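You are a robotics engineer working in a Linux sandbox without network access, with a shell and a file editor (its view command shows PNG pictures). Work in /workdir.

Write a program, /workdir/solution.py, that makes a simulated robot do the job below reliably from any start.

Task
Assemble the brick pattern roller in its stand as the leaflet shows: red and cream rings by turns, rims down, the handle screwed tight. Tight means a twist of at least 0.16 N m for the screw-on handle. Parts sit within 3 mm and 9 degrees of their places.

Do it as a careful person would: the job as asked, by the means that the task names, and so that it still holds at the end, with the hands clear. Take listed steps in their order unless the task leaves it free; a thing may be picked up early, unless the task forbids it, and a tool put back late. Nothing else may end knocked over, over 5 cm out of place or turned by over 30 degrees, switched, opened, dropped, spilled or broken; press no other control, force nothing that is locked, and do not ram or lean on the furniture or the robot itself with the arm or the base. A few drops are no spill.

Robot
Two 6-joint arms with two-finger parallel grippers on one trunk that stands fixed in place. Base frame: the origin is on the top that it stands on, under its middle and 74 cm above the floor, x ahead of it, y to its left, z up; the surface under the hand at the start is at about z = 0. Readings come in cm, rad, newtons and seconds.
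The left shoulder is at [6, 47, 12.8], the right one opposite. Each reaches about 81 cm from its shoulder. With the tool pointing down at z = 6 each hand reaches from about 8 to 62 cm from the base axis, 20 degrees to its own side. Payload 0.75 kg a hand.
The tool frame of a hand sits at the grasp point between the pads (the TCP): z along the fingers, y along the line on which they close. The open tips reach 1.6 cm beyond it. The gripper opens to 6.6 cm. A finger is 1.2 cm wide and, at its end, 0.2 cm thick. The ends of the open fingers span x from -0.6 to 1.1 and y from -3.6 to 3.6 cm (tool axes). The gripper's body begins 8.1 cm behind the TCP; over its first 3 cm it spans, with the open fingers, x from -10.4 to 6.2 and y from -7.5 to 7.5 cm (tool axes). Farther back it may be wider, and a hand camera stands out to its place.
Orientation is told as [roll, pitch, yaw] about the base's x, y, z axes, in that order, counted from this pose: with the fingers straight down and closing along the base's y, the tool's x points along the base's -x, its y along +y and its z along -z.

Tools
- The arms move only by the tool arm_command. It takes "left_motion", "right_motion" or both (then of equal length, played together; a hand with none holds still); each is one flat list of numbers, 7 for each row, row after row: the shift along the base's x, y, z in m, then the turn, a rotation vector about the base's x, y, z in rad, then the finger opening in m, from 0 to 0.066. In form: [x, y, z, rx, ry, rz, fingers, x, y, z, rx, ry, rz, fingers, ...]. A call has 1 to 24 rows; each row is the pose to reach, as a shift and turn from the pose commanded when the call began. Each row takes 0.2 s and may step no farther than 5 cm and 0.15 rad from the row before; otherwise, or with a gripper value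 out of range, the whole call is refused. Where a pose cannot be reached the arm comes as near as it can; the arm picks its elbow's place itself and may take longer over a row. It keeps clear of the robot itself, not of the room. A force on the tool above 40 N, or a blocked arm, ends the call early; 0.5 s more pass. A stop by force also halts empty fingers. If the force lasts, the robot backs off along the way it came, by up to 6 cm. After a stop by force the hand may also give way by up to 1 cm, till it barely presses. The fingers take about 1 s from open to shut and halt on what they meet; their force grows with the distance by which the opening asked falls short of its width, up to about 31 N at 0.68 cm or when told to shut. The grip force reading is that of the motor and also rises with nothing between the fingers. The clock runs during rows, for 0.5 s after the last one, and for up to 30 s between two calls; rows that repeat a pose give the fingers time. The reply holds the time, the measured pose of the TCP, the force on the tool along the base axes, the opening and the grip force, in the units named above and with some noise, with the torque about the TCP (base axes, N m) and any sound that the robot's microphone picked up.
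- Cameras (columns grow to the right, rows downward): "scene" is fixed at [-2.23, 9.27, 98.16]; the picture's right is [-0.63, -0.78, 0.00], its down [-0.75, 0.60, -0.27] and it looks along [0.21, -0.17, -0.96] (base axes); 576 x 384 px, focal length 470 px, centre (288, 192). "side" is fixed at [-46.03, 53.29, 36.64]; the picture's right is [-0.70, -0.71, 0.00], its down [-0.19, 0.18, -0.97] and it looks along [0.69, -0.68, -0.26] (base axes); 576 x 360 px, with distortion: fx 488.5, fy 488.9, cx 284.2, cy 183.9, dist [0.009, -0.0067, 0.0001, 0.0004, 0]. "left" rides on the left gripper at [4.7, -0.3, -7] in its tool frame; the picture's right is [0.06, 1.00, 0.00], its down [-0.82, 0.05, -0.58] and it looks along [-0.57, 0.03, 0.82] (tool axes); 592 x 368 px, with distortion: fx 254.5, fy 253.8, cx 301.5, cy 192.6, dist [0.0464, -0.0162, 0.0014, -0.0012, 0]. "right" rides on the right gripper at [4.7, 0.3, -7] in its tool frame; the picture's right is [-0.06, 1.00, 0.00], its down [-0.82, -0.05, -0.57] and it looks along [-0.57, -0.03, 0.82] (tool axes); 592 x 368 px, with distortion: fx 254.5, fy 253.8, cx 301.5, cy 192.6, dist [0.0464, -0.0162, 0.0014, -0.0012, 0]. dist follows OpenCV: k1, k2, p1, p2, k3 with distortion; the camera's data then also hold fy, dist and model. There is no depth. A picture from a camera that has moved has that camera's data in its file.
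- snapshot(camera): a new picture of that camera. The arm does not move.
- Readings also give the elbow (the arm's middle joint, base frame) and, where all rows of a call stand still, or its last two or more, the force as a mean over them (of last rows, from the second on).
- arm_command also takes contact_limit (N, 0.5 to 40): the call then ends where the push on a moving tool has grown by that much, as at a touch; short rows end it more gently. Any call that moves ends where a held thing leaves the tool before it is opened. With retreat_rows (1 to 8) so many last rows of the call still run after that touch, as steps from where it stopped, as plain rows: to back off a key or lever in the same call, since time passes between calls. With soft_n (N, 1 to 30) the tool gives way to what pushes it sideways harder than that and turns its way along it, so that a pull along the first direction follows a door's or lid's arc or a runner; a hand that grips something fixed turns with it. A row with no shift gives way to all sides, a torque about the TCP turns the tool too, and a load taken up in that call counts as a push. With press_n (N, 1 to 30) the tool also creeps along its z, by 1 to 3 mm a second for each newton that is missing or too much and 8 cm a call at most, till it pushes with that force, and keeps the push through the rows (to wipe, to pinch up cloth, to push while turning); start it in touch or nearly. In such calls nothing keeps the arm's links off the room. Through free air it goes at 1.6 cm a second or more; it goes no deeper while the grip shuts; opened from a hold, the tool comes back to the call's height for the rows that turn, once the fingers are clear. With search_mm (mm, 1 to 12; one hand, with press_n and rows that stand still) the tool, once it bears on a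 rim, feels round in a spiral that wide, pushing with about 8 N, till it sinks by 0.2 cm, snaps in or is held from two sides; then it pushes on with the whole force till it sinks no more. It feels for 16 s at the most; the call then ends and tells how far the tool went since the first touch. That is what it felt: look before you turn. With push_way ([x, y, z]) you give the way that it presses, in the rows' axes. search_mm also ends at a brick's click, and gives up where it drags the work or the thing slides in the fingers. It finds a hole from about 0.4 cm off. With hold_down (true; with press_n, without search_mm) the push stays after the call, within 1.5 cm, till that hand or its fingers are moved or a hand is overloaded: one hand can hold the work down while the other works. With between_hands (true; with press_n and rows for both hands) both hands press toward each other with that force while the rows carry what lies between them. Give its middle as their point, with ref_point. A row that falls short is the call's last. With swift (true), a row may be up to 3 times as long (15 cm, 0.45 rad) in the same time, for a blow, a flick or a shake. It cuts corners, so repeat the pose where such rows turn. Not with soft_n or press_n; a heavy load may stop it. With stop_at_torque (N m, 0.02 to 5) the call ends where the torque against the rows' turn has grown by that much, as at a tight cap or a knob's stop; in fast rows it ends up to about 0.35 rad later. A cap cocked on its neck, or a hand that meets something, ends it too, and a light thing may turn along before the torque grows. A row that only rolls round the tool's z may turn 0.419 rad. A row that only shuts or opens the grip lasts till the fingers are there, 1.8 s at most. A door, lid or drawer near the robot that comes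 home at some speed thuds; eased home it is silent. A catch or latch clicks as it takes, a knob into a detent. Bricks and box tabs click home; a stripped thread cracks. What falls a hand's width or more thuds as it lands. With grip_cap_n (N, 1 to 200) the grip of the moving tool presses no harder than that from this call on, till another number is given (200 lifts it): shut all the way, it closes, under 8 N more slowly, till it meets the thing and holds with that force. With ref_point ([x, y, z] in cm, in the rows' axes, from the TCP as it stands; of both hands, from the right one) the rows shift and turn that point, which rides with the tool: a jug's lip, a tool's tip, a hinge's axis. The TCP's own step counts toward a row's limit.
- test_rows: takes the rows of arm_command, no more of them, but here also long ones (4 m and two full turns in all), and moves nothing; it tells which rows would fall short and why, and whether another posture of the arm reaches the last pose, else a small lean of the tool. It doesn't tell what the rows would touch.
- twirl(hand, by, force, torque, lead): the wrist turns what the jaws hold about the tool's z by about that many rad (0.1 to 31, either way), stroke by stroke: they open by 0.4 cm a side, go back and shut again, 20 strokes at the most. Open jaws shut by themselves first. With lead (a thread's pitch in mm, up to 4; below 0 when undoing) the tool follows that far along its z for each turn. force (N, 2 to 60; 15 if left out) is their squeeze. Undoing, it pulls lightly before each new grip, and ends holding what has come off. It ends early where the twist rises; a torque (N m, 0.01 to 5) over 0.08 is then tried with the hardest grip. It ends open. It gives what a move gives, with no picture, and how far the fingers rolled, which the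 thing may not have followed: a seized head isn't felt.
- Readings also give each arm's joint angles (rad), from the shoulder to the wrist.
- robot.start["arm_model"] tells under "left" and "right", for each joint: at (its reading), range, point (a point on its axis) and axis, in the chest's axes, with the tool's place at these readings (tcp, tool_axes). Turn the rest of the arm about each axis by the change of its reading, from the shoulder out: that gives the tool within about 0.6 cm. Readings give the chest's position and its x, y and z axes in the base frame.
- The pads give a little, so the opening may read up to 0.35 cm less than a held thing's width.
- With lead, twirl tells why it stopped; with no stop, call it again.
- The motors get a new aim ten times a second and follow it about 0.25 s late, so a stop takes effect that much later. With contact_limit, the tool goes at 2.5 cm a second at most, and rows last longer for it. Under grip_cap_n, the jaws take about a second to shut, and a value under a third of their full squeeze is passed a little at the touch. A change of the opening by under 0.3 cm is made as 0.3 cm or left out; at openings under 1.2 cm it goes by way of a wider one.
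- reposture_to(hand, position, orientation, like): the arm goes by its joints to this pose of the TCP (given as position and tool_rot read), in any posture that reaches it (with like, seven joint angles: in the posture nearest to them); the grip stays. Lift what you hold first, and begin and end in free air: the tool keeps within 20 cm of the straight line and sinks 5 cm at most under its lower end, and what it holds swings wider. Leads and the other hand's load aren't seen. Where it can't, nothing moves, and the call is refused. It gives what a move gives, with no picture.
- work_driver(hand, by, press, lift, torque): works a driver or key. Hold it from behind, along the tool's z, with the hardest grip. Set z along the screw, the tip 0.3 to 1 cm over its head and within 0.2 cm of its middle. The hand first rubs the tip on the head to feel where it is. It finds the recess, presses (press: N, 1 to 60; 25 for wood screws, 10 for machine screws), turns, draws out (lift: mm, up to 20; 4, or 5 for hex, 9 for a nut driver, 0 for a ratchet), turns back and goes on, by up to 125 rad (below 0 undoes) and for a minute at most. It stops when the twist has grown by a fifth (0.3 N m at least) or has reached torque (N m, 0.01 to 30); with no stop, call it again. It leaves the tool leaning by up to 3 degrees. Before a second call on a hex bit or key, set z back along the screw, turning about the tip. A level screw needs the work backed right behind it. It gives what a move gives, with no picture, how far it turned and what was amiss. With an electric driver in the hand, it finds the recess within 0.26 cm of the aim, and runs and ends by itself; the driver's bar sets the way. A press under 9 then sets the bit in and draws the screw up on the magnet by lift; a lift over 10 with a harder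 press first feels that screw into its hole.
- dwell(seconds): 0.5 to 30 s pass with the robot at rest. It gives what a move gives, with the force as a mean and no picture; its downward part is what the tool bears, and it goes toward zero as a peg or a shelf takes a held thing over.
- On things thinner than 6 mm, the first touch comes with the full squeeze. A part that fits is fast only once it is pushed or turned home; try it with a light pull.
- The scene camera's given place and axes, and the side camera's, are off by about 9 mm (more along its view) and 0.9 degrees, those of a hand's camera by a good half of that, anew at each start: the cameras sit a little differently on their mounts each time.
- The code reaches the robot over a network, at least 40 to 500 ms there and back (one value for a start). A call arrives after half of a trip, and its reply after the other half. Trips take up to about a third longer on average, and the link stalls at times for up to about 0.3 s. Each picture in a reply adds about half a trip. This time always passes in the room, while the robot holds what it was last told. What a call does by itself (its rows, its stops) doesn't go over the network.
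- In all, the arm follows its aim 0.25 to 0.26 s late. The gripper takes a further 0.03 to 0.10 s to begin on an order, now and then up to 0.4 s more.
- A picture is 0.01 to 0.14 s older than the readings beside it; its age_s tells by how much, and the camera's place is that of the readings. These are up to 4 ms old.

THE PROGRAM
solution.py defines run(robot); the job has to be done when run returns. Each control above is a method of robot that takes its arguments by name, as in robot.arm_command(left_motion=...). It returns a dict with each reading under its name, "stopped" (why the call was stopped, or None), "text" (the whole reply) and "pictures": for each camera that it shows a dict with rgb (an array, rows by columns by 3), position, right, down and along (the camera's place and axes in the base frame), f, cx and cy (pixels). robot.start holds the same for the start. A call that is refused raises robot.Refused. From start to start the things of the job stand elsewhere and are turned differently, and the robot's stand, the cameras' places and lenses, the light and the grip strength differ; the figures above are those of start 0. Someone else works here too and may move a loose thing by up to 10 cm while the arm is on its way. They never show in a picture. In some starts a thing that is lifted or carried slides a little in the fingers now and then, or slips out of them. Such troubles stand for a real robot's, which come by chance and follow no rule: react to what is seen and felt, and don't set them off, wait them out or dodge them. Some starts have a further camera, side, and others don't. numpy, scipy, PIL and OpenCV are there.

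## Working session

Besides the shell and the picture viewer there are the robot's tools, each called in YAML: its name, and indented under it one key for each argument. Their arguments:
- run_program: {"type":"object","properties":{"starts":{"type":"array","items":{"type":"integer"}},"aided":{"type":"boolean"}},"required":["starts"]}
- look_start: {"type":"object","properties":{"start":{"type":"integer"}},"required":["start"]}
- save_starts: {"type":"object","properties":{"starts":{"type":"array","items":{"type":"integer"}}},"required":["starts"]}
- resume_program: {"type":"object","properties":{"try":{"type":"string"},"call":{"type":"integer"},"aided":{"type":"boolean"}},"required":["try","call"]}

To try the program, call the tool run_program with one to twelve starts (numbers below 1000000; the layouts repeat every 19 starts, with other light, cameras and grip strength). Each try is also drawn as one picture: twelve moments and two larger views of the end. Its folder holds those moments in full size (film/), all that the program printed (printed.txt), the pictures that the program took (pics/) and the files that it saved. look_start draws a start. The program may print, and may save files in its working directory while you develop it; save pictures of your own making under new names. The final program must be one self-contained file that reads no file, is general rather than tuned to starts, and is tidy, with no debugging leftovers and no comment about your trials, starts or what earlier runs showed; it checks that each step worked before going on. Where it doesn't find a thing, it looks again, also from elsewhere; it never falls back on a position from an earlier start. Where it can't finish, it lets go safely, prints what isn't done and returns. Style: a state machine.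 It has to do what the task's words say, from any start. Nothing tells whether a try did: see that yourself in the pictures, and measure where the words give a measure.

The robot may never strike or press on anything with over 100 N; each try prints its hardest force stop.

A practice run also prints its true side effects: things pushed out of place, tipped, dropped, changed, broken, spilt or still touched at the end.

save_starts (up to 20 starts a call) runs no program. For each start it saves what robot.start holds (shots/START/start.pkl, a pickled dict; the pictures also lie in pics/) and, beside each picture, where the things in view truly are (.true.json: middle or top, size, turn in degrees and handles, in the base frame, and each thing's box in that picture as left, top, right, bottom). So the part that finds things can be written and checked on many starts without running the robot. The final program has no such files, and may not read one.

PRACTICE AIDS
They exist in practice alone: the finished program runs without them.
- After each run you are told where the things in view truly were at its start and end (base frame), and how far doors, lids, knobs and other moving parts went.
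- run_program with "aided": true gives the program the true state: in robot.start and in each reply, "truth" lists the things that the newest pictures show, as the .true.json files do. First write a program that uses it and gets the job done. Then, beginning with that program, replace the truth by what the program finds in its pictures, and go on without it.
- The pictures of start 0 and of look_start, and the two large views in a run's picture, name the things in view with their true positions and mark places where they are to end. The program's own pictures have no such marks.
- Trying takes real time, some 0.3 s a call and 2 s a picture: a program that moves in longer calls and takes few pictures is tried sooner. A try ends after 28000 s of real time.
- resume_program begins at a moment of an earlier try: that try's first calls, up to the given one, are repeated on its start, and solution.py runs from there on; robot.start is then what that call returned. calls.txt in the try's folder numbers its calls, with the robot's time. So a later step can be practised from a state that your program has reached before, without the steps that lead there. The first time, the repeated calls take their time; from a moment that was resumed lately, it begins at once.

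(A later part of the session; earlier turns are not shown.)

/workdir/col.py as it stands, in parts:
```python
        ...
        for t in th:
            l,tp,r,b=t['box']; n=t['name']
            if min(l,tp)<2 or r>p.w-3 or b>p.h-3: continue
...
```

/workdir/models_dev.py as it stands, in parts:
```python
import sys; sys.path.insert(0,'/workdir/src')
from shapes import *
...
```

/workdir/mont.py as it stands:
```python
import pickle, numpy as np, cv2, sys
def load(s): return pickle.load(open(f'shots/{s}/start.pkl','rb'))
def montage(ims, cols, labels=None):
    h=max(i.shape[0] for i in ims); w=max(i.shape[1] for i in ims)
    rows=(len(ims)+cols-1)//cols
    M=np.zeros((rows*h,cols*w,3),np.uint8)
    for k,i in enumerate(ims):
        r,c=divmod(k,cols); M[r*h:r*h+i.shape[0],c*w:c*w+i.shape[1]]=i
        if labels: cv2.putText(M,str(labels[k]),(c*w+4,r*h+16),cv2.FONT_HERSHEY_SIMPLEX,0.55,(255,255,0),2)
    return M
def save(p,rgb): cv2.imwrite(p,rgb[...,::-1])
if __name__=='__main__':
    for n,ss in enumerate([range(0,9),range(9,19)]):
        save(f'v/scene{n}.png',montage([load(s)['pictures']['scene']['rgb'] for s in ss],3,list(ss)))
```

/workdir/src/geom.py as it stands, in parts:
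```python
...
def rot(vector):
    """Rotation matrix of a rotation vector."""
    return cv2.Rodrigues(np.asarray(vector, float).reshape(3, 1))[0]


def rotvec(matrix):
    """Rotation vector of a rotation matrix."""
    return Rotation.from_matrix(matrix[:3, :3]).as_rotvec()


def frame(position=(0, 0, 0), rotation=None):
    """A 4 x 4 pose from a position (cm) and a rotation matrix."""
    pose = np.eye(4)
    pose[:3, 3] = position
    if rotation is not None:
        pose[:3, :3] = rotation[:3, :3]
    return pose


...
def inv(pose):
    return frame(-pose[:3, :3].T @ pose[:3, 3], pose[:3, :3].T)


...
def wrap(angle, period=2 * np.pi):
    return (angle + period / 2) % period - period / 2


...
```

```bash
cd /workdir && sed -i "s/            l,tp,r,b=t\['box'\]; n=t\['name'\]/            if 'box' not in t: continue\n            l,tp,r,b=t['box']; n=t['name']/" col.py && python col.py
```

```text
('axle parts board', True) 39
     [0.2  0.23 0.29 0.34 0.37] [-0.62 -0.56 -0.52 -0.46 -0.39] [4.42 4.54 4.78 4.97 5.06]
('cream pattern ring', False) 60
     [-0.01  0.02  0.06  0.09  0.12] [-0.27 -0.25 -0.18 -0.13 -0.11] [4.91 5.03 5.24 5.38 5.41]
('cream pattern ring', True) 117
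     [-0.01  0.03  0.06  0.09  0.12] [-0.27 -0.25 -0.18 -0.13 -0.11] [4.83 5.1  5.3  5.43 5.49]
('end disc', False) 21
     [-0.06 -0.06  0.02  0.11  0.12] [-0.11 -0.11 -0.02  0.07  0.1 ] [2.96 3.24 3.4  3.64 3.77]
('end disc', True) 78
     [-0.06 -0.01  0.05  0.13  0.2 ] [-0.17 -0.1  -0.02  0.06  0.1 ] [2.69 2.93 3.41 3.84 4.04]
('red pattern ring', False) 3
     [1.32 1.33 1.36 1.41 1.42] [-0.53 -0.52 -0.45 -0.33 -0.31] [3.33 3.33 3.36 3.57 3.61]
('red pattern ring', True) 117
     [1.05 1.12 1.25 1.35 1.44] [-0.51 -0.44 -0.36 -0.27 -0.23] [3.32 3.53 3.84 4.14 4.27]
('ring parts board', True) 39
     [0.22 0.25 0.3  0.36 0.37] [-0.62 -0.58 -0.52 -0.47 -0.45] [4.5  4.59 4.73 4.98 5.03]
('roller stand', True) 39
     [-0.18 -0.16 -0.11 -0.04 -0.  ] [-0.38 -0.34 -0.28 -0.22 -0.18] [3.77 3.97 4.19 4.44 4.55]
('screw-on handle', True) 39
     [0.31 0.35 0.42 0.5  0.57] [-0.74 -0.64 -0.54 -0.47 -0.42] [4.06 4.28 4.63 4.93 5.01]
('table', True) 39
     [-0.11 -0.09 -0.04  0.01  0.04] [-0.17 -0.15 -0.1   0.01  0.09] [3.76 4.22 5.18 5.32 5.45]
[(119, True), (120, True), (121, True), (122, True), (123, True), (124, True), (125, True), (126, True), (127, True), (128, True), (129, True), (130, True), (131, True), (132, True), (133, True), (134, True), (135, True), (136, True), (137, True), (138, True)]
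```

View /workdir/v/a.png

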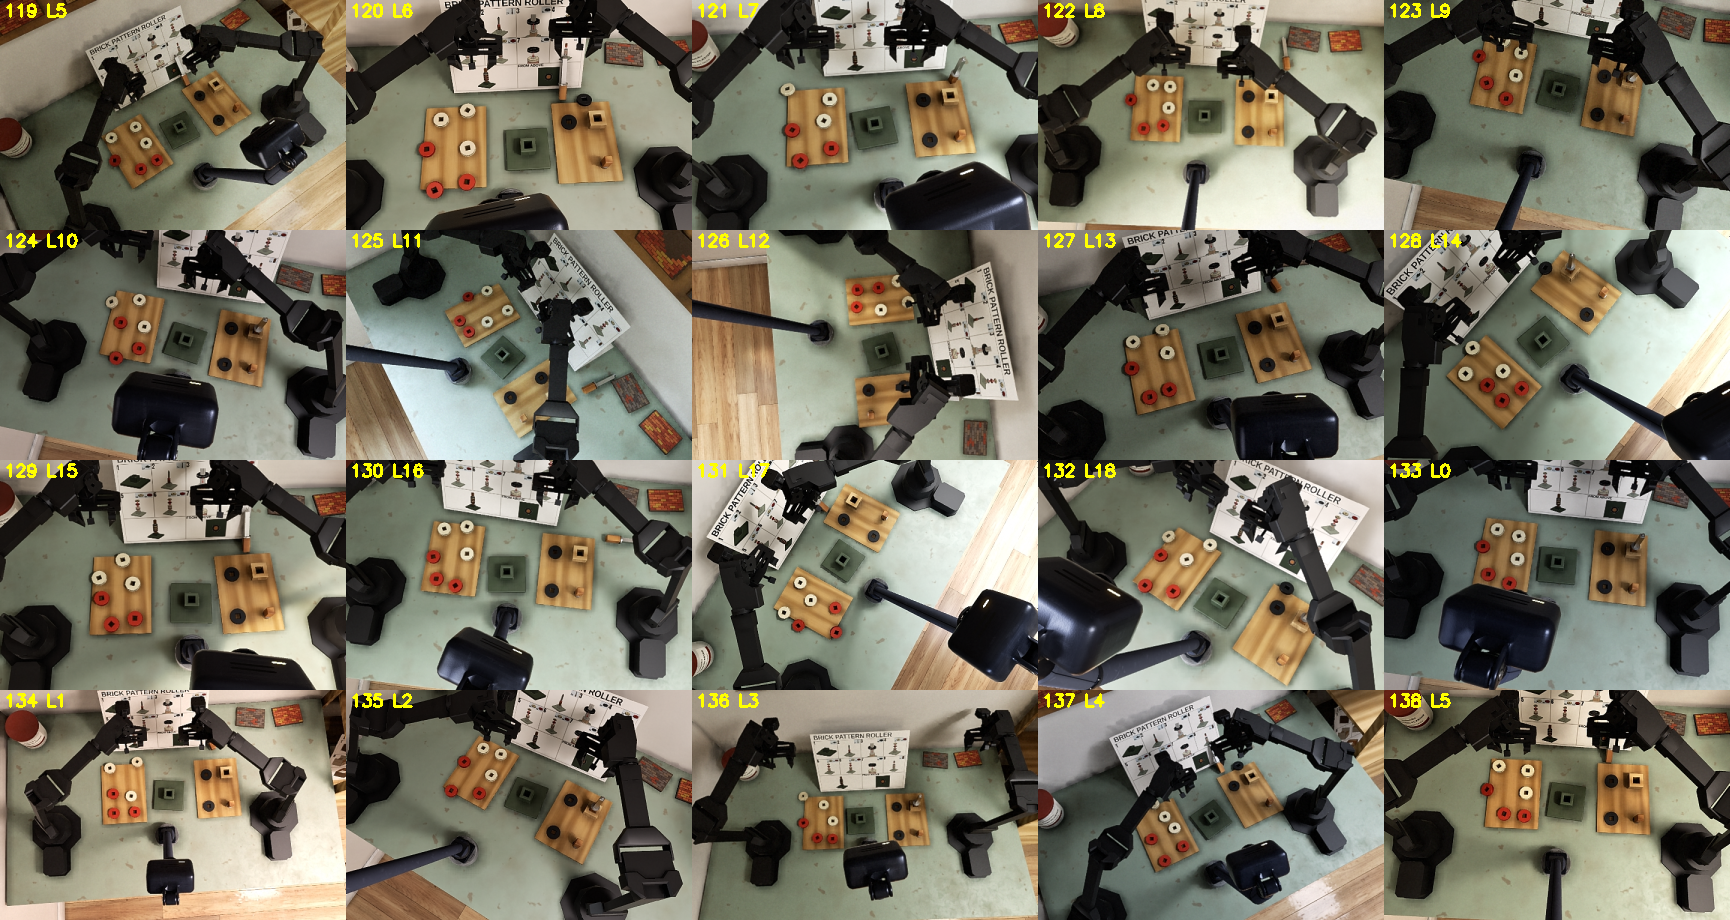

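```bash
cd /workdir
python - <<'EOF'
from mont import *; from kin import *
np.set_printoptions(precision=3,suppress=True,linewidth=170)
for s in (0,120):
  d=load(s)
  for h in('left','right'):
    A=Arm(d,h); p,R,P,Ax=A.fk(np.zeros(6)); print(h,p,'\n',R.ravel(),'\n',np.hstack([P,Ax]))
print(d['arm_model']['left'].keys(), d['arm_model'].keys(), d['arm_model']['left']['range'], d['arm_model']['left']['at'],d['left_joint angles'],d['left_position'])
print(d['text'][:1500]); print(d['pictures']['left'].keys())
EOF
```

```text
left [11.967 46.987 92.776] 
 [ 1.     0.001 -0.001 -0.001  1.    -0.     0.001  0.     1.   ] 
 [[ 6.01  46.99   7.99   0.     0.    -1.   ]
 [ 6.01  46.99  12.79   0.     1.     0.   ]
 [11.961 46.988 42.796  0.     1.     0.   ]
 [11.968 46.983 62.799 -0.    -0.    -1.   ]
 [11.968 46.992 72.803 -0.     1.     0.   ]
 [11.978 46.988 83.275  0.     0.    -1.   ]]
right [ 11.941 -47.01   92.759] 
 [ 1.    -0.001 -0.001  0.001  1.     0.     0.001 -0.     1.   ] 
 [[  6.01  -47.01    7.99    0.      0.      1.   ]
 [  6.01  -47.01   12.79    0.      1.      0.   ]
 [ 11.963 -47.009  42.791   0.      1.     -0.   ]
 [ 11.962 -47.011  62.796  -0.     -0.      1.   ]
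 [ 11.956 -47.01   72.787  -0.      1.     -0.   ]
 [ 11.948 -47.013  83.258   0.      0.      1.   ]]
left [11.944 47.02  92.774] 
 [ 1.     0.001 -0.001 -0.001  1.    -0.     0.001  0.     1.   ] 
 [[ 5.99  47.02   8.     0.     0.    -1.   ]
 [ 5.99  47.02  12.8    0.     1.     0.   ]
 [11.947 47.024 42.802  0.     1.     0.   ]
 [11.943 47.016 62.801 -0.     0.    -1.   ]
 [11.952 47.023 72.801  0.     1.     0.   ]
 [11.951 47.02  83.272 -0.     0.    -1.   ]]
right [ 11.934 -46.977  92.775] 
 [ 1.    -0.001 -0.001  0.001  1.     0.     0.001 -0.     1.   ] 
 [[  5.99  -46.98    8.      0.      0.      1.   ]
 [  5.99  -46.98   12.8     0.      1.      0.   ]
 [ 11.944 -46.982  42.801   0.      1.     -0.   ]
 [ 11.944 -46.982  62.8     0.      0.      1.   ]
 [ 11.943 -46.972  72.803   0.      1.     -0.   ]
 [ 11.946 -46.979  83.274   0.      0.      1.   ]]
dict_keys(['at', 'range', 'point', 'axis', 'slides', 'tcp', 'tool_axes']) dict_keys(['left', 'right']) [[-3.05433, 3.05433], [-1.81514, 1.22173], [0.0, 0.0], [0.03491, 3.10669], [-3.05433, 3.05433], [-1.8326, 2.19911], [-3.05433, 3.05433]] [0.93585, 0.43319, 0.0, 0.99833, 0.00105, 1.7277, 0.93026] [0.935, 0.433, 0.0, 0.998, 0.002, 1.728, 0.93] [34.08, 8.87, 21.73]
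t: 0.0
left_position: [34.08, 8.87, 21.73]
left_tool_rot: [0.014, 0.01, -0.005]
left_wrist_force: [0.1, -0.5, 0.3]
left_moment: [-0.02, 0.0, 0.0]
left_gripper_width: 6.6
left_finger_force: 0.0
left_joint angles: [0.935, 0.433, 0.0, 0.998, 0.002, 1.728, 0.93]
left_elbow: [16.7, 32.51, 37.5]
right_position: [37.41, -18.42, 21.81]
right_tool_rot: [-0.013, 0.011, 0.005]
right_wrist_force: [0.0, -0.1, 0.5]
right_moment: [-0.02, 0.06, -0.01]
right_gripper_width: 6.6
right_finger_force: 0.2
right_joint angles: [0.738, 0.236, 0.0, 1.295, -0.002, 1.627, 0.733]
right_elbow: [15.51, -38.39, 40.61]
chest position: [-0.01, 0.02, 12.8]
chest axes: [[1.0, 0.0, 0.0], [0.0, 1.0, 0.0], [0.0, 0.0, 1.0]]
dict_keys(['position', 'right', 'down', 'along', 'f', 'cx', 'cy', 'fy', 'dist', 'model', 'age_s', 'rgb'])
```

```bash
cd /workdir && cat > src/kinematics.py <<'EOF'
from geom import *

JOINTS = [0, 1, 3, 4, 5, 6]


def about_z(angle):
    c, s, zero = np.cos(angle), np.sin(angle), 0 * angle
    return np.stack([c, -s, zero, s, c, zero, zero, zero, zero + 1], -1).reshape(np.shape(angle) + (3, 3))


def about_y(angle):
    c, s, zero = np.cos(angle), np.sin(angle), 0 * angle
    return np.stack([c, zero, s, zero, zero + 1, zero, -s, zero, c], -1).reshape(np.shape(angle) + (3, 3))


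class Chain:
    """An arm's waist, shoulder, elbow and three wrist joints. Works on one posture or on many at once."""

    def __init__(self, model, chest):
        points, tcp = np.array(model["point"])[JOINTS], np.array(model["tcp"])
        axes, at = np.array(model["axis"])[JOINTS], np.array(model["at"])[JOINTS]
        self.limits = np.array(model["range"])[JOINTS]
        self.sense = np.sign(axes[0, 2])
        self.shoulder = points[1] + chest
        self.upper = (points[2] - points[1]) @ about_z(self.sense * at[0]) @ about_y(at[1])
        self.fore, self.hand = np.linalg.norm(points[4] - points[2]), np.linalg.norm(tcp - points[4])

    def links(self, q):
        """The elbow, the wrist and the tool's pose."""
        waist = about_z(self.sense * q[..., 0])
        elbow = self.shoulder + waist @ about_y(q[..., 1]) @ self.upper
        fore = waist @ about_y(q[..., 1] + q[..., 2])
        wrist = elbow + self.fore * fore[..., 2]
        axes = fore @ about_z(self.sense * q[..., 3]) @ about_y(q[..., 4]) @ about_z(self.sense * q[..., 5])
        return elbow, wrist, frame(wrist + self.hand * axes[..., 2], axes)

    def tool(self, q):
        return self.links(q)[2]

    def solve(self, pose):
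        """The two postures (wrist bent either way) that reach a pose, and the room left in the arm's reach."""
        to_wrist = pose[..., :3, 3] - self.hand * pose[..., :3, 2] - self.shoulder
        heading = np.arctan2(to_wrist[..., 1], to_wrist[..., 0])
        distance, upper = np.linalg.norm(to_wrist, axis=-1), np.linalg.norm(self.upper)
        bend = np.arccos(np.clip((distance ** 2 - upper ** 2 - self.fore ** 2) / (2 * upper * self.fore), -1, 1))
        lean = np.arccos(to_wrist[..., 2] / distance) - np.arctan2(self.fore * np.sin(bend),
                                                                    upper + self.fore * np.cos(bend))
        crank = np.arctan2(self.upper[0], self.upper[2])
        rest = np.swapaxes(about_z(heading) @ about_y(lean + bend), -1, -2) @ pose[..., :3, :3]
        postures = []
        for way in (1, -1):
            first = np.arctan2(way * rest[..., 1, 2], way * rest[..., 0, 2])
            last = np.arctan2(way * rest[..., 2, 1], -way * rest[..., 2, 0])
            pitch = way * np.arccos(np.clip(rest[..., 2, 2], -1, 1))
            postures.append(np.stack([self.sense * heading, lean - crank, bend + crank,
                                      self.sense * first, pitch, self.sense * last], -1))
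        return np.array(postures), upper + self.fore - distance

    def posture(self, pose, like):
        """The posture for one pose that is nearest to another."""
        postures = like + wrap(self.solve(pose)[0] - like)
        return postures[np.abs(postures - like).sum(1).argmin()]

    def slack(self, q):
        """How far (rad) the posture is from the nearest end of a joint's range."""
        return np.minimum(q - self.limits[:, 0], self.limits[:, 1] - q).min(-1)
EOF
python - <<'EOF'
import re
s=open('src/geom.py').read()
s=s.replace('''    """A 4 x 4 pose from a position (cm) and a rotation matrix."""
    pose = np.eye(4)
    pose[:3, 3] = position
    if rotation is not None:
        pose[:3, :3] = rotation[:3, :3]
    return pose
''','''    """A 4 x 4 pose (or a stack of them) from a position (cm) and a rotation matrix."""
    pose = np.tile(np.eye(4), np.shape(position)[:-1] + (1, 1))
    pose[..., :3, 3] = position
    if rotation is not None:
        pose[..., :3, :3] = rotation[..., :3, :3]
    return pose
''')
s=s.replace('''    return frame(-pose[:3, :3].T @ pose[:3, 3], pose[:3, :3].T)''','''    return np.linalg.inv(pose)''')
open('src/geom.py','w').write(s)
EOF
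cat > solution.py <<'EOF'
import sys; sys.path[:0]=['/workdir','/workdir/src']
from kinematics import *
import pickle
np.set_printoptions(precision=3,suppress=True,linewidth=170)
R0=np.diag([-1.,1,-1])
def run(robot):
    last=robot.start; rng=np.random.default_rng(0); log=[]
    def Q(h): return np.array(last[h+'_joint angles'])[JOINTS]
    C={h:Chain(last['arm_model'][h],np.array(last['chest position'])) for h in('left','right')}
    def move(d,n=1,hold=0):
        nonlocal last
        k={}
        for h,dq in d.items():
            q=Q(h); T0=C[h].tool(q); rows=[]
            for i in range(1,n+1+hold):
                T=C[h].tool(q+dq*min(1,i/n)); rows+=list((T[:3,3]-T0[:3,3])/100)+list(rotvec(T[:3,:3]@T0[:3,:3].T))+[.066]
            k[h+'_motion']=[float(x) for x in rows]
        q0={h:Q(h) for h in d}
        last=robot.arm_command(**k)
        for h in d: log.append((h,q0[h],d[h],Q(h),last['t'],last[h+'_wrist_force']))
    for h,s in(('left',1),('right',-1)): print(h,C[h].tool(Q(h))[:3,3]-last[h+'_position'],C[h].posture(C[h].tool(Q(h)),Q(h))-Q(h))
    for pos,tilt in(((25,14,20),0.4),((18,24,12),0.1)):
        d={}
        for h,s in(('left',1),('right',-1)):
            T=frame((pos[0],s*pos[1],pos[2]),rot((0,0,-s*1.0))@rot((0,-tilt,0))@R0); d[h]=C[h].posture(T,Q(h))-Q(h)
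        move(d,12)
        for sg in(1,-1,1):
            for i in range(7): move({h:sg*np.array([.004,.004,-.004,.006,.006,.006]) for h in C})
        for i in range(3): move({h:np.zeros(6) for h in C},3)
        for i in range(12): move({h:rng.normal(0,.012,6) for h in C})
    print(last['t'])
    move({'left':np.array([-.8,0,-.4,0,0,0])},14)
    h='right'
    for T in (frame((20,-4,22),rot((0,0,np.pi/2))@rot((0,-1.3,0))@R0),frame((33,-30,16),R0)):
        q=C[h].solve(T)[0]; print(q); q=q[abs(q[:,3]).argmin()]
        t0=last['t']
        try:
            last=robot.reposture_to(hand=h,position=[float(x) for x in T[:3,3]],orientation=[float(x) for x in Rotation.from_matrix(T[:3,:3]@R0).as_euler('xyz')],like=[float(x) for x in np.insert(q,2,0)])
            print(last['t']-t0,Q(h)-q,last['text'][:300])
        except robot.Refused as e: print(e)
    pickle.dump(log,open('fr.pkl','wb'))
EOF
```

```text
(no output)
```

run_program:
  starts: [0,21]
  aided: true

```text
start 0: the program ran to its end; ended at 104 s after 77 calls; force stops 0; side effects: none; picture: runs/008_start0/film.png
truly, at the start (base frame, cm): roller stand middle [17.3, -2.1, 2.5], turned -89.0 degrees; roller axle middle [25.5, -27.5, 8.3], turned -90.0 degrees; end disc middle [11.5, -19.0, 1.3], turned -90.0 degrees; red pattern ring middle [11.0, 21.0, 1.4], turned -90.0 degrees; cream pattern ring middle [17.7, 12.0, 1.4], turned 1.0 degrees; red pattern ring middle [8.7, 13.3, 1.4], turned 76.0 degrees; cream pattern ring middle [28.0, 21.0, 1.4], turned -90.0 degrees; red pattern ring middle [20.9, 24.8, 1.4], turned -85.0 degrees; cream pattern ring middle [26.3, 12.9, 1.4], turned -59.0 degrees; end disc middle [25.5, -19.0, 1.3], turned -90.0 degrees; screw-on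 handle middle [11.5, -28.0, 3.6], turned -90.0 degrees; roller leaflet middle [46.6, -9.7, 13.3], turned -89.0 degrees; ring parts board middle [19.5, 16.5, 0.4], turned -90.0 degrees; axle parts board middle [19.5, -23.5, 1.9], turned -90.0 degrees; grey trial tile middle [51.0, -41.5, 0.4], turned -99.0 degrees
truly, at the end (base frame, cm): roller stand middle [17.3, -2.1, 2.5], turned -89.0 degrees; roller axle middle [25.5, -27.5, 8.3], turned -90.0 degrees; end disc middle [11.5, -19.0, 1.3], turned -90.0 degrees; red pattern ring middle [11.0, 21.0, 1.4], turned -90.0 degrees; cream pattern ring middle [17.7, 12.0, 1.4], turned 1.0 degrees; red pattern ring middle [8.7, 13.3, 1.4], turned 76.0 degrees; cream pattern ring middle [28.0, 21.0, 1.4], turned -90.0 degrees; red pattern ring middle [20.9, 24.8, 1.4], turned -85.0 degrees; cream pattern ring middle [26.3, 12.9, 1.4], turned -59.0 degrees; end disc middle [25.5, -19.0, 1.3], turned -90.0 degrees; screw-on handle middle [11.5, -28.0, 3.6], turned -90.0 degrees; axle parts board middle [19.5, -23.5, 1.9], turned -90.0 degrees; roller leaflet middle [46.6, -9.7, 13.3], turned -89.0 degrees; grey trial tile middle [51.0, -41.5, 0.4], turned -99.0 degrees; sealed plaster tub middle [48.5, 56.5, 6.4], turned -75.0 degrees; red trial tile middle [51.0, -58.5, 0.4], turned -84.0 degrees
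left [0.028 0.001 0.021] [ 0.  0.  0.  0. -0.  0.]
right [ 0.019 -0.029 -0.009] [0. 0. 0. 0. 0. 0.]
93.8
[[ 1.039 -0.125  2.256  1.986  0.563 -2.207]
 [ 1.039 -0.125  2.256 -1.156 -0.563  0.935]]
2.799999999999997 [ 0.003  0.003  0.002  0.001  0.01  -0.001] t: 100.5
left_position: [38.7, 31.86, 28.2]
left_tool_rot: [-0.147, -0.513, -0.192]
left_wrist_force: [-1.6, -0.8, -3.0]
left_moment: [0.19, 0.16, 0.0]
left_gripper_width: 6.6
left_finger_force: 0.1
left_joint angles: [0.414, -0.326, 0.0, 1.82, 0.04, 1.119, 0.175]
left_elbow: [2.3, 48.59, 43.1]
righ
[[ 0.562 -0.104  1.92   0.     1.326  0.562]
 [ 0.562 -0.104  1.92  -3.142 -1.326 -2.579]]
3.299999999999997 [ 0.002  0.005  0.016 -0.002 -0.005 -0.002] t: 103.8
left_position: [38.74, 31.9, 28.29]
left_tool_rot: [-0.147, -0.517, -0.192]
left_wrist_force: [-0.7, -0.3, -2.0]
left_moment: [0.17, 0.1, 0.0]
left_gripper_width: 6.6
left_finger_force: 0.1
left_joint angles: [0.412, -0.326, 0.0, 1.819, 0.04, 1.117, 0.173]
left_elbow: [2.3, 48.59, 43.1]
rig

start 21: the program ran to its end; ended at 72 s after 77 calls; force stops 0; side effects: rol axle is still touched; picture: runs/008_start21/film.png
truly, at the start (base frame, cm): roller stand middle [28.5, -9.1, 2.5], turned -82.0 degrees; roller axle middle [35.5, -32.5, 8.3], turned -90.0 degrees; end disc middle [21.5, -24.0, 1.3], turned -90.0 degrees; red pattern ring middle [16.6, 16.8, 1.4], turned 90.0 degrees; cream pattern ring middle [29.5, 7.0, 1.4], turned -90.0 degrees; red pattern ring middle [21.0, 7.0, 1.4], turned -90.0 degrees; cream pattern ring middle [38.0, 16.0, 1.4], turned -90.0 degrees; red pattern ring middle [29.2, 19.3, 1.4], turned 170.0 degrees; cream pattern ring middle [39.1, 8.5, 1.4], turned 108.0 degrees; end disc middle [35.5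, -24.0, 1.3], turned -90.0 degrees; screw-on handle middle [21.5, -33.0, 3.6], turned -90.0 degrees; axle parts board middle [29.5, -28.5, 1.9], turned -90.0 degrees; ring parts board middle [29.5, 11.5, 0.4], turned -90.0 degrees; roller leaflet middle [57.1, -10.6, 13.3], turned -86.0 degrees; grey trial tile middle [61.0, -46.5, 0.4], turned -99.0 degrees
truly, at the end (base frame, cm): roller stand middle [28.5, -9.1, 2.5], turned -82.0 degrees; roller axle middle [31.4, -33.8, 8.4], turned -95.0 degrees; end disc middle [18.7, -24.1, 1.3], turned -95.0 degrees; red pattern ring middle [16.6, 16.8, 1.4], turned 90.0 degrees; cream pattern ring middle [29.5, 7.0, 1.4], turned -90.0 degrees; red pattern ring middle [21.0, 7.0, 1.4], turned -90.0 degrees; cream pattern ring middle [38.0, 16.0, 1.4], turned -90.0 degrees; red pattern ring middle [29.2, 19.3, 1.4], turned 170.0 degrees; cream pattern ring middle [39.1, 8.5, 1.4], turned 108.0 degrees; end disc middle [32.7, -25.2, 1.3], turned -95.0 degrees; screw-on handle middle [18.0, -33.1, 3.6], turned -95.0 degrees; axle parts board middle [26.3, -29.2, 1.9], turned -95.0 degrees; roller leaflet middle [57.1, -10.6, 13.3], turned -86.0 degrees; sealed plaster tub middle [58.5, 51.5, 6.4], turned -75.0 degrees; grey trial tile middle [61.0, -46.5, 0.4], turned -99.0 degrees; ring parts board middle [29.5, 11.5, 0.4], turned -90.0 degrees
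left [ 0.005  0.023 -0.017] [-0. -0.  0. -0. -0. -0.]
right [-0.002 -0.011 -0.014] [ 0.  0.  0.  0. -0.  0.]
63.3
[[ 1.038 -0.125  2.257  1.985  0.564 -2.207]
 [ 1.038 -0.125  2.257 -1.156 -0.564  0.935]]
2.5 [ 0.004  0.003  0.003  0.004  0.007 -0.006] t: 69.3
left_position: [38.81, 31.92, 28.06]
left_tool_rot: [-0.143, -0.505, -0.189]
left_wrist_force: [0.2, -1.1, -2.7]
left_moment: [0.18, 0.21, -0.04]
left_gripper_width: 6.61
left_finger_force: 0.1
left_joint angles: [0.414, -0.319, 0.0, 1.817, 0.035, 1.124, 0.182]
left_elbow: [2.6, 48.49, 43.2]
[[ 0.562 -0.104  1.92   0.     1.326  0.562]
 [ 0.562 -0.104  1.92  -3.142 -1.326 -2.58 ]]
2.9000000000000057 [-0.002  0.005  0.012 -0.009 -0.008 -0.005] t: 72.2
left_position: [38.83, 31.92, 28.17]
left_tool_rot: [-0.143, -0.506, -0.187]
left_wrist_force: [0.6, -1.3, -1.9]
left_moment: [0.17, 0.19, 0.0]
left_gripper_width: 6.61
left_finger_force: 0.1
left_joint angles: [0.414, -0.319, 0.0, 1.815, 0.035, 1.124, 0.182]
left_elbow: [2.49, 48.51, 43.18]
```

```bash
cd /workdir && python - <<'EOF'
import pickle,numpy as np
np.set_printoptions(precision=0,suppress=True,linewidth=200)
for r,h in(('0','left'),('21','right')):
    L=[l for l in pickle.load(open(f'runs/008_start{r}/fr.pkl','rb')) if l[0]==h]
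    print(r,h); s=np.zeros(6)
    for i,(hh,q0,d,q1,t,f) in enumerate(L[:(40 if r=='0' else 25)]):
        s+=d-(q1-q0); print(i,1000*d,1000*(q1-q0),1000*s,np.array(f))
EOF
```

```text
0 left
0 [ 160. -421.  634.  -28. -629. -824.] [ 148. -410.  623.   -7. -620. -841.] [ 12. -11.  11. -21.  -9.  17.] [ 5. -9.  2.]
1 [ 4.  4. -4.  6.  6.  6.] [9. 0. 0. 0. 5. 9.] [  7.  -7.   7. -15.  -8.  14.] [ 2. -4. -0.]
2 [ 4.  4. -4.  6.  6.  6.] [ 0.  0.  0. 14.  7. -2.] [ 11.  -3.   3. -23.  -9.  22.] [ 0. -2. -2.]
3 [ 4.  4. -4.  6.  6.  6.] [3. 0. 0. 0. 0. 2.] [ 12.   1.  -1. -17.  -3.  26.] [ 2. -3.  0.]
4 [ 4.  4. -4.  6.  6.  6.] [ 4.  0.  0. 10.  5. 10.] [ 12.   5.  -5. -21.  -2.  22.] [-1.  3. -3.]
5 [ 4.  4. -4.  6.  6.  6.] [7. 0. 0. 0. 7. 9.] [  9.   9.  -9. -15.  -3.  19.] [-4.  9. -5.]
6 [ 4.  4. -4.  6.  6.  6.] [ 1.  3. -7.  9.  9.  4.] [ 12.  10.  -6. -18.  -6.  21.] [-4.  8. -4.]
7 [ 4.  4. -4.  6.  6.  6.] [ 6.  4. -2.  7.  4.  5.] [ 10.  10.  -8. -19.  -4.  22.] [-4.  8. -5.]
8 [-4. -4.  4. -6. -6. -6.] [ 0.  0. -2. -2. -2. -2.] [  6.   6.  -2. -23.  -8.  18.] [-3.  3. -0.]
9 [-4. -4.  4. -6. -6. -6.] [-2.  0.  0. -7. -2.  0.] [  4.   2.   2. -22. -12.  12.] [ 0. -0. -0.]
10 [-4. -4.  4. -6. -6. -6.] [ -5.   0.   0.  -7.  -3. -10.] [  5.  -2.   6. -21. -15.  16.] [-1. -2. -0.]
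11 [-4. -4.  4. -6. -6. -6.] [ -6.   0.   0.  -5.  -7. -11.] [  7.  -6.  10. -22. -14.  21.] [ 4. -6.  4.]
12 [-4. -4.  4. -6. -6. -6.] [-8.  0.  4.  0. -6. -9.] [ 11. -10.  10. -28. -14.  24.] [  6. -10.   3.]
13 [-4. -4.  4. -6. -6. -6.] [ 0. -4.  5. -9. -6.  0.] [  7. -10.   9. -25. -14.  18.] [  6. -10.   3.]
14 [-4. -4.  4. -6. -6. -6.] [-4. -5.  2. -8. -6. -1.] [  7.  -9.  11. -23. -14.  13.] [  5. -10.   2.]
15 [ 4.  4. -4.  6.  6.  6.] [ 4.  0.  2. -2.  0.  3.] [  7.  -5.   5. -15.  -8.  16.] [ 2. -5. -0.]
16 [ 4.  4. -4.  6.  6.  6.] [ 0.  0.  0. 10.  7.  0.] [ 11.  -1.   1. -19.  -9.  22.] [ 0. -0. -2.]
17 [ 4.  4. -4.  6.  6.  6.] [ 1.  0.  0. 11.  4.  2.] [ 14.   3.  -3. -24.  -7.  26.] [-2.  3. -2.]
18 [ 4.  4. -4.  6.  6.  6.] [ 9.  0. -2.  0.  7. 17.] [  9.   7.  -5. -18.  -8.  15.] [-3.  7. -3.]
19 [ 4.  4. -4.  6.  6.  6.] [ 2.  2. -2.  9.  3.  0.] [ 11.   9.  -7. -21.  -5.  21.] [-3.  7. -4.]
20 [ 4.  4. -4.  6.  6.  6.] [ 7.  3. -2.  0.  4.  9.] [  8.  10.  -9. -15.  -3.  18.] [-4.  8. -4.]
21 [ 4.  4. -4.  6.  6.  6.] [ 0.  2. -1. 10.  1.  0.] [ 12.  12. -12. -19.   2.  24.] [-4.  8. -4.]
22 [0. 0. 0. 0. 0. 0.] [2. 0. 0. 0. 2. 2.] [ 10.  12. -12. -19.   0.  22.] [-3.  8. -5.]
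23 [0. 0. 0. 0. 0. 0.] [ 0.  0. -2.  0.  0.  0.] [ 10.  12. -10. -19.   0.  22.] [-4.  7. -4.]
24 [0. 0. 0. 0. 0. 0.] [0. 2. 0. 0. 0. 0.] [ 10.  10. -10. -19.   0.  22.] [-2.  7. -4.]
25 [ 2. -2.  8.  1. -6.  4.] [ 0.  0. -2.  0.  0.  8.] [ 11.   9.  -0. -18.  -6.  19.] [-3.  4. -1.]
26 [-28.  -3. -15.  -9.  -7.  -4.] [-27.   0.  -5.   0.  -3.  -8.] [ 11.   6. -10. -27. -10.  23.] [-4.  7. -4.]
27 [ 11.   1.  -9. -11.  -5.   3.] [  9.   0. -11. -16.  -6.   3.] [ 12.   7.  -8. -22.  -9.  22.] [-3.  7. -3.]
28 [ -8.  -2.   9.  18. -15.  18.] [ -5.   1.   0.  18. -12.  12.] [ 10.   5.   1. -22. -13.  29.] [-0.  1.  1.]
29 [ 22.  16.   4. -14.  -0.   8.] [ 17.  11.   0. -11.  -7.  13.] [ 14.   9.   6. -25.  -6.  23.] [-0. -1.  4.]
30 [ -5. -14.  21.  -6.   4.  -3.] [ 0.  0. 21. -7.  2.  1.] [  9.  -5.   5. -24.  -4.  19.] [ 4. -8.  3.]
31 [ 12.  -7.  22. -16.  -8.  11.] [ 11.  -2.  21. -19.  -3.  14.] [ 10. -10.   6. -21.  -9.  17.] [  6. -10.   3.]
32 [-15.   8.   7.  16.  -9.  20.] [-11.  -2.   6.  11.  -6.  20.] [  6.  -0.   7. -17. -12.  17.] [ 3. -6.  3.]
33 [  2.  -7. -16. -17.   6.  12.] [-3.  0.  0. -4.  0.  3.] [ 11.  -7.  -9. -29.  -6.  26.] [ 0. -1. -6.]
34 [-27.   5.  -7.   1.  -1.   2.] [-25.   0. -13.  -8.   2.  11.] [  9.  -3.  -3. -20.  -8.  17.] [-1.  3. -6.]
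35 [  9.  10.   1. -17.  -2.  -9.] [  4.   0.   0. -14.  -2.  -7.] [ 14.   7.  -2. -23.  -8.  15.] [-4.  6. -1.]
36 [ 4. 16. -0. 13. 17. 14.] [ 7. 13. -1.  3. 11. 12.] [ 11.  10.  -1. -14.  -2.  17.] [-1.  5. -2.]
37 [  42. -189.  370.    3.   64.  -71.] [  42. -177.  361.   11.   66.  -72.] [ 11.  -1.   8. -22.  -5.  18.] [ 4. -9.  0.]
38 [ 4.  4. -4.  6.  6.  6.] [ 3. -1.  3.  1.  2.  0.] [ 12.   4.   1. -17.  -1.  24.] [ 4. -7. -1.]
39 [ 4.  4. -4.  6.  6.  6.] [ 6.  0.  0.  5.  9. 11.] [ 10.   8.  -3. -16.  -4.  19.] [-0.  2. -2.]
21 right
0 [ 358. -268.  427.  -28. -573. -627.] [ 346. -255.  420.  -10. -564. -644.] [ 12. -13.   7. -18.  -9.  17.] [6. 9. 3.]
1 [ 4.  4. -4.  6.  6.  6.] [ 9. -2.  2.  0.  2. 12.] [  7.  -7.   1. -12.  -5.  11.] [ 2.  4. -3.]
2 [ 4.  4. -4.  6.  6.  6.] [1. 0. 0. 7. 2. 0.] [ 10.  -3.  -3. -13.  -1.  17.] [ 1.  2. -2.]
3 [ 4.  4. -4.  6.  6.  6.] [4. 0. 0. 6. 1. 2.] [ 10.   1.  -7. -13.   4.  21.] [ 0. -1. -1.]
4 [ 4.  4. -4.  6.  6.  6.] [ 7.  0. -2.  4.  9. 16.] [  7.   5.  -9. -11.   1.  11.] [-2. -4. -2.]
5 [ 4.  4. -4.  6.  6.  6.] [ 5.  2. -7.  0.  9.  7.] [ 6.  7. -6. -5. -2. 10.] [-3. -6. -4.]
6 [ 4.  4. -4.  6.  6.  6.] [2. 2. 0. 9. 0. 2.] [  8.   9. -10.  -8.   4.  14.] [-2. -6. -3.]
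7 [ 4.  4. -4.  6.  6.  6.] [ 0.  5. -7. 14. 12.  0.] [ 12.   8.  -7. -16.  -2.  20.] [-3. -8. -5.]
8 [-4. -4.  4. -6. -6. -6.] [ 0.  0.  0. -6.  0.  1.] [  8.   4.  -3. -16.  -8.  13.] [ 0. -2. -1.]
9 [-4. -4.  4. -6. -6. -6.] [ 0.  0.  0. -5. -4.  0.] [  4.  -0.   1. -17. -10.   7.] [-0.  2.  2.]
10 [-4. -4.  4. -6. -6. -6.] [ -4.   0.   2.  -5. -12. -14.] [  4.  -4.   3. -18.  -4.  15.] [4. 8. 3.]
11 [-4. -4.  4. -6. -6. -6.] [-3.  0.  2. -4.  0. -3.] [  3.  -8.   5. -20. -10.  12.] [5. 8. 3.]
12 [-4. -4.  4. -6. -6. -6.] [-4. -2.  5. -5. -7. -5.] [  3. -10.   4. -21.  -9.  11.] [4. 9. 2.]
13 [-4. -4.  4. -6. -6. -6.] [-5. -3.  2. -5. -5. -4.] [  4. -11.   6. -22. -10.   9.] [4. 8. 2.]
14 [-4. -4.  4. -6. -6. -6.] [ -7.  -5.   5.  -7.  -7. -16.] [  7. -10.   5. -21.  -9.  19.] [ 4. 10.  3.]
15 [ 4.  4. -4.  6.  6.  6.] [ 2.  0.  0.  0.  2. 13.] [  9.  -6.   1. -15.  -5.  12.] [ 3.  3. -1.]
16 [ 4.  4. -4.  6.  6.  6.] [ 5.  0.  0. -2.  0.  5.] [ 8. -2. -3. -7.  1. 13.] [ 2.  2. -2.]
17 [ 4.  4. -4.  6.  6.  6.] [ 0.  0.  0. 12.  3.  0.] [ 12.   2.  -7. -13.   4.  19.] [-0. -3. -3.]
18 [ 4.  4. -4.  6.  6.  6.] [9. 0. 0. 0. 7. 9.] [  7.   6. -11.  -7.   3.  16.] [-3. -7. -5.]
19 [ 4.  4. -4.  6.  6.  6.] [ 0.  1. -3. 11.  4.  0.] [ 11.   9. -12. -12.   5.  22.] [-2. -6. -4.]
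20 [ 4.  4. -4.  6.  6.  6.] [10.  4. -6.  0.  8. 20.] [  5.   9. -10.  -6.   3.   8.] [-3. -8. -4.]
21 [ 4.  4. -4.  6.  6.  6.] [ 0.  3. -1.  9.  2.  2.] [  9.  10. -13.  -9.   7.  12.] [-3. -7. -4.]
22 [0. 0. 0. 0. 0. 0.] [ 0.  0. -6.  0.  7.  0.] [ 9. 10. -7. -9.  0. 12.] [-3. -7. -5.]
23 [0. 0. 0. 0. 0. 0.] [0. 2. 0. 0. 0. 0.] [ 9.  8. -7. -9.  0. 12.] [-3. -7. -4.]
24 [0. 0. 0. 0. 0. 0.] [ 0.  0. -1.  1.  0.  0.] [  9.   8.  -6. -10.   0.  12.] [-2. -5. -3.]
```

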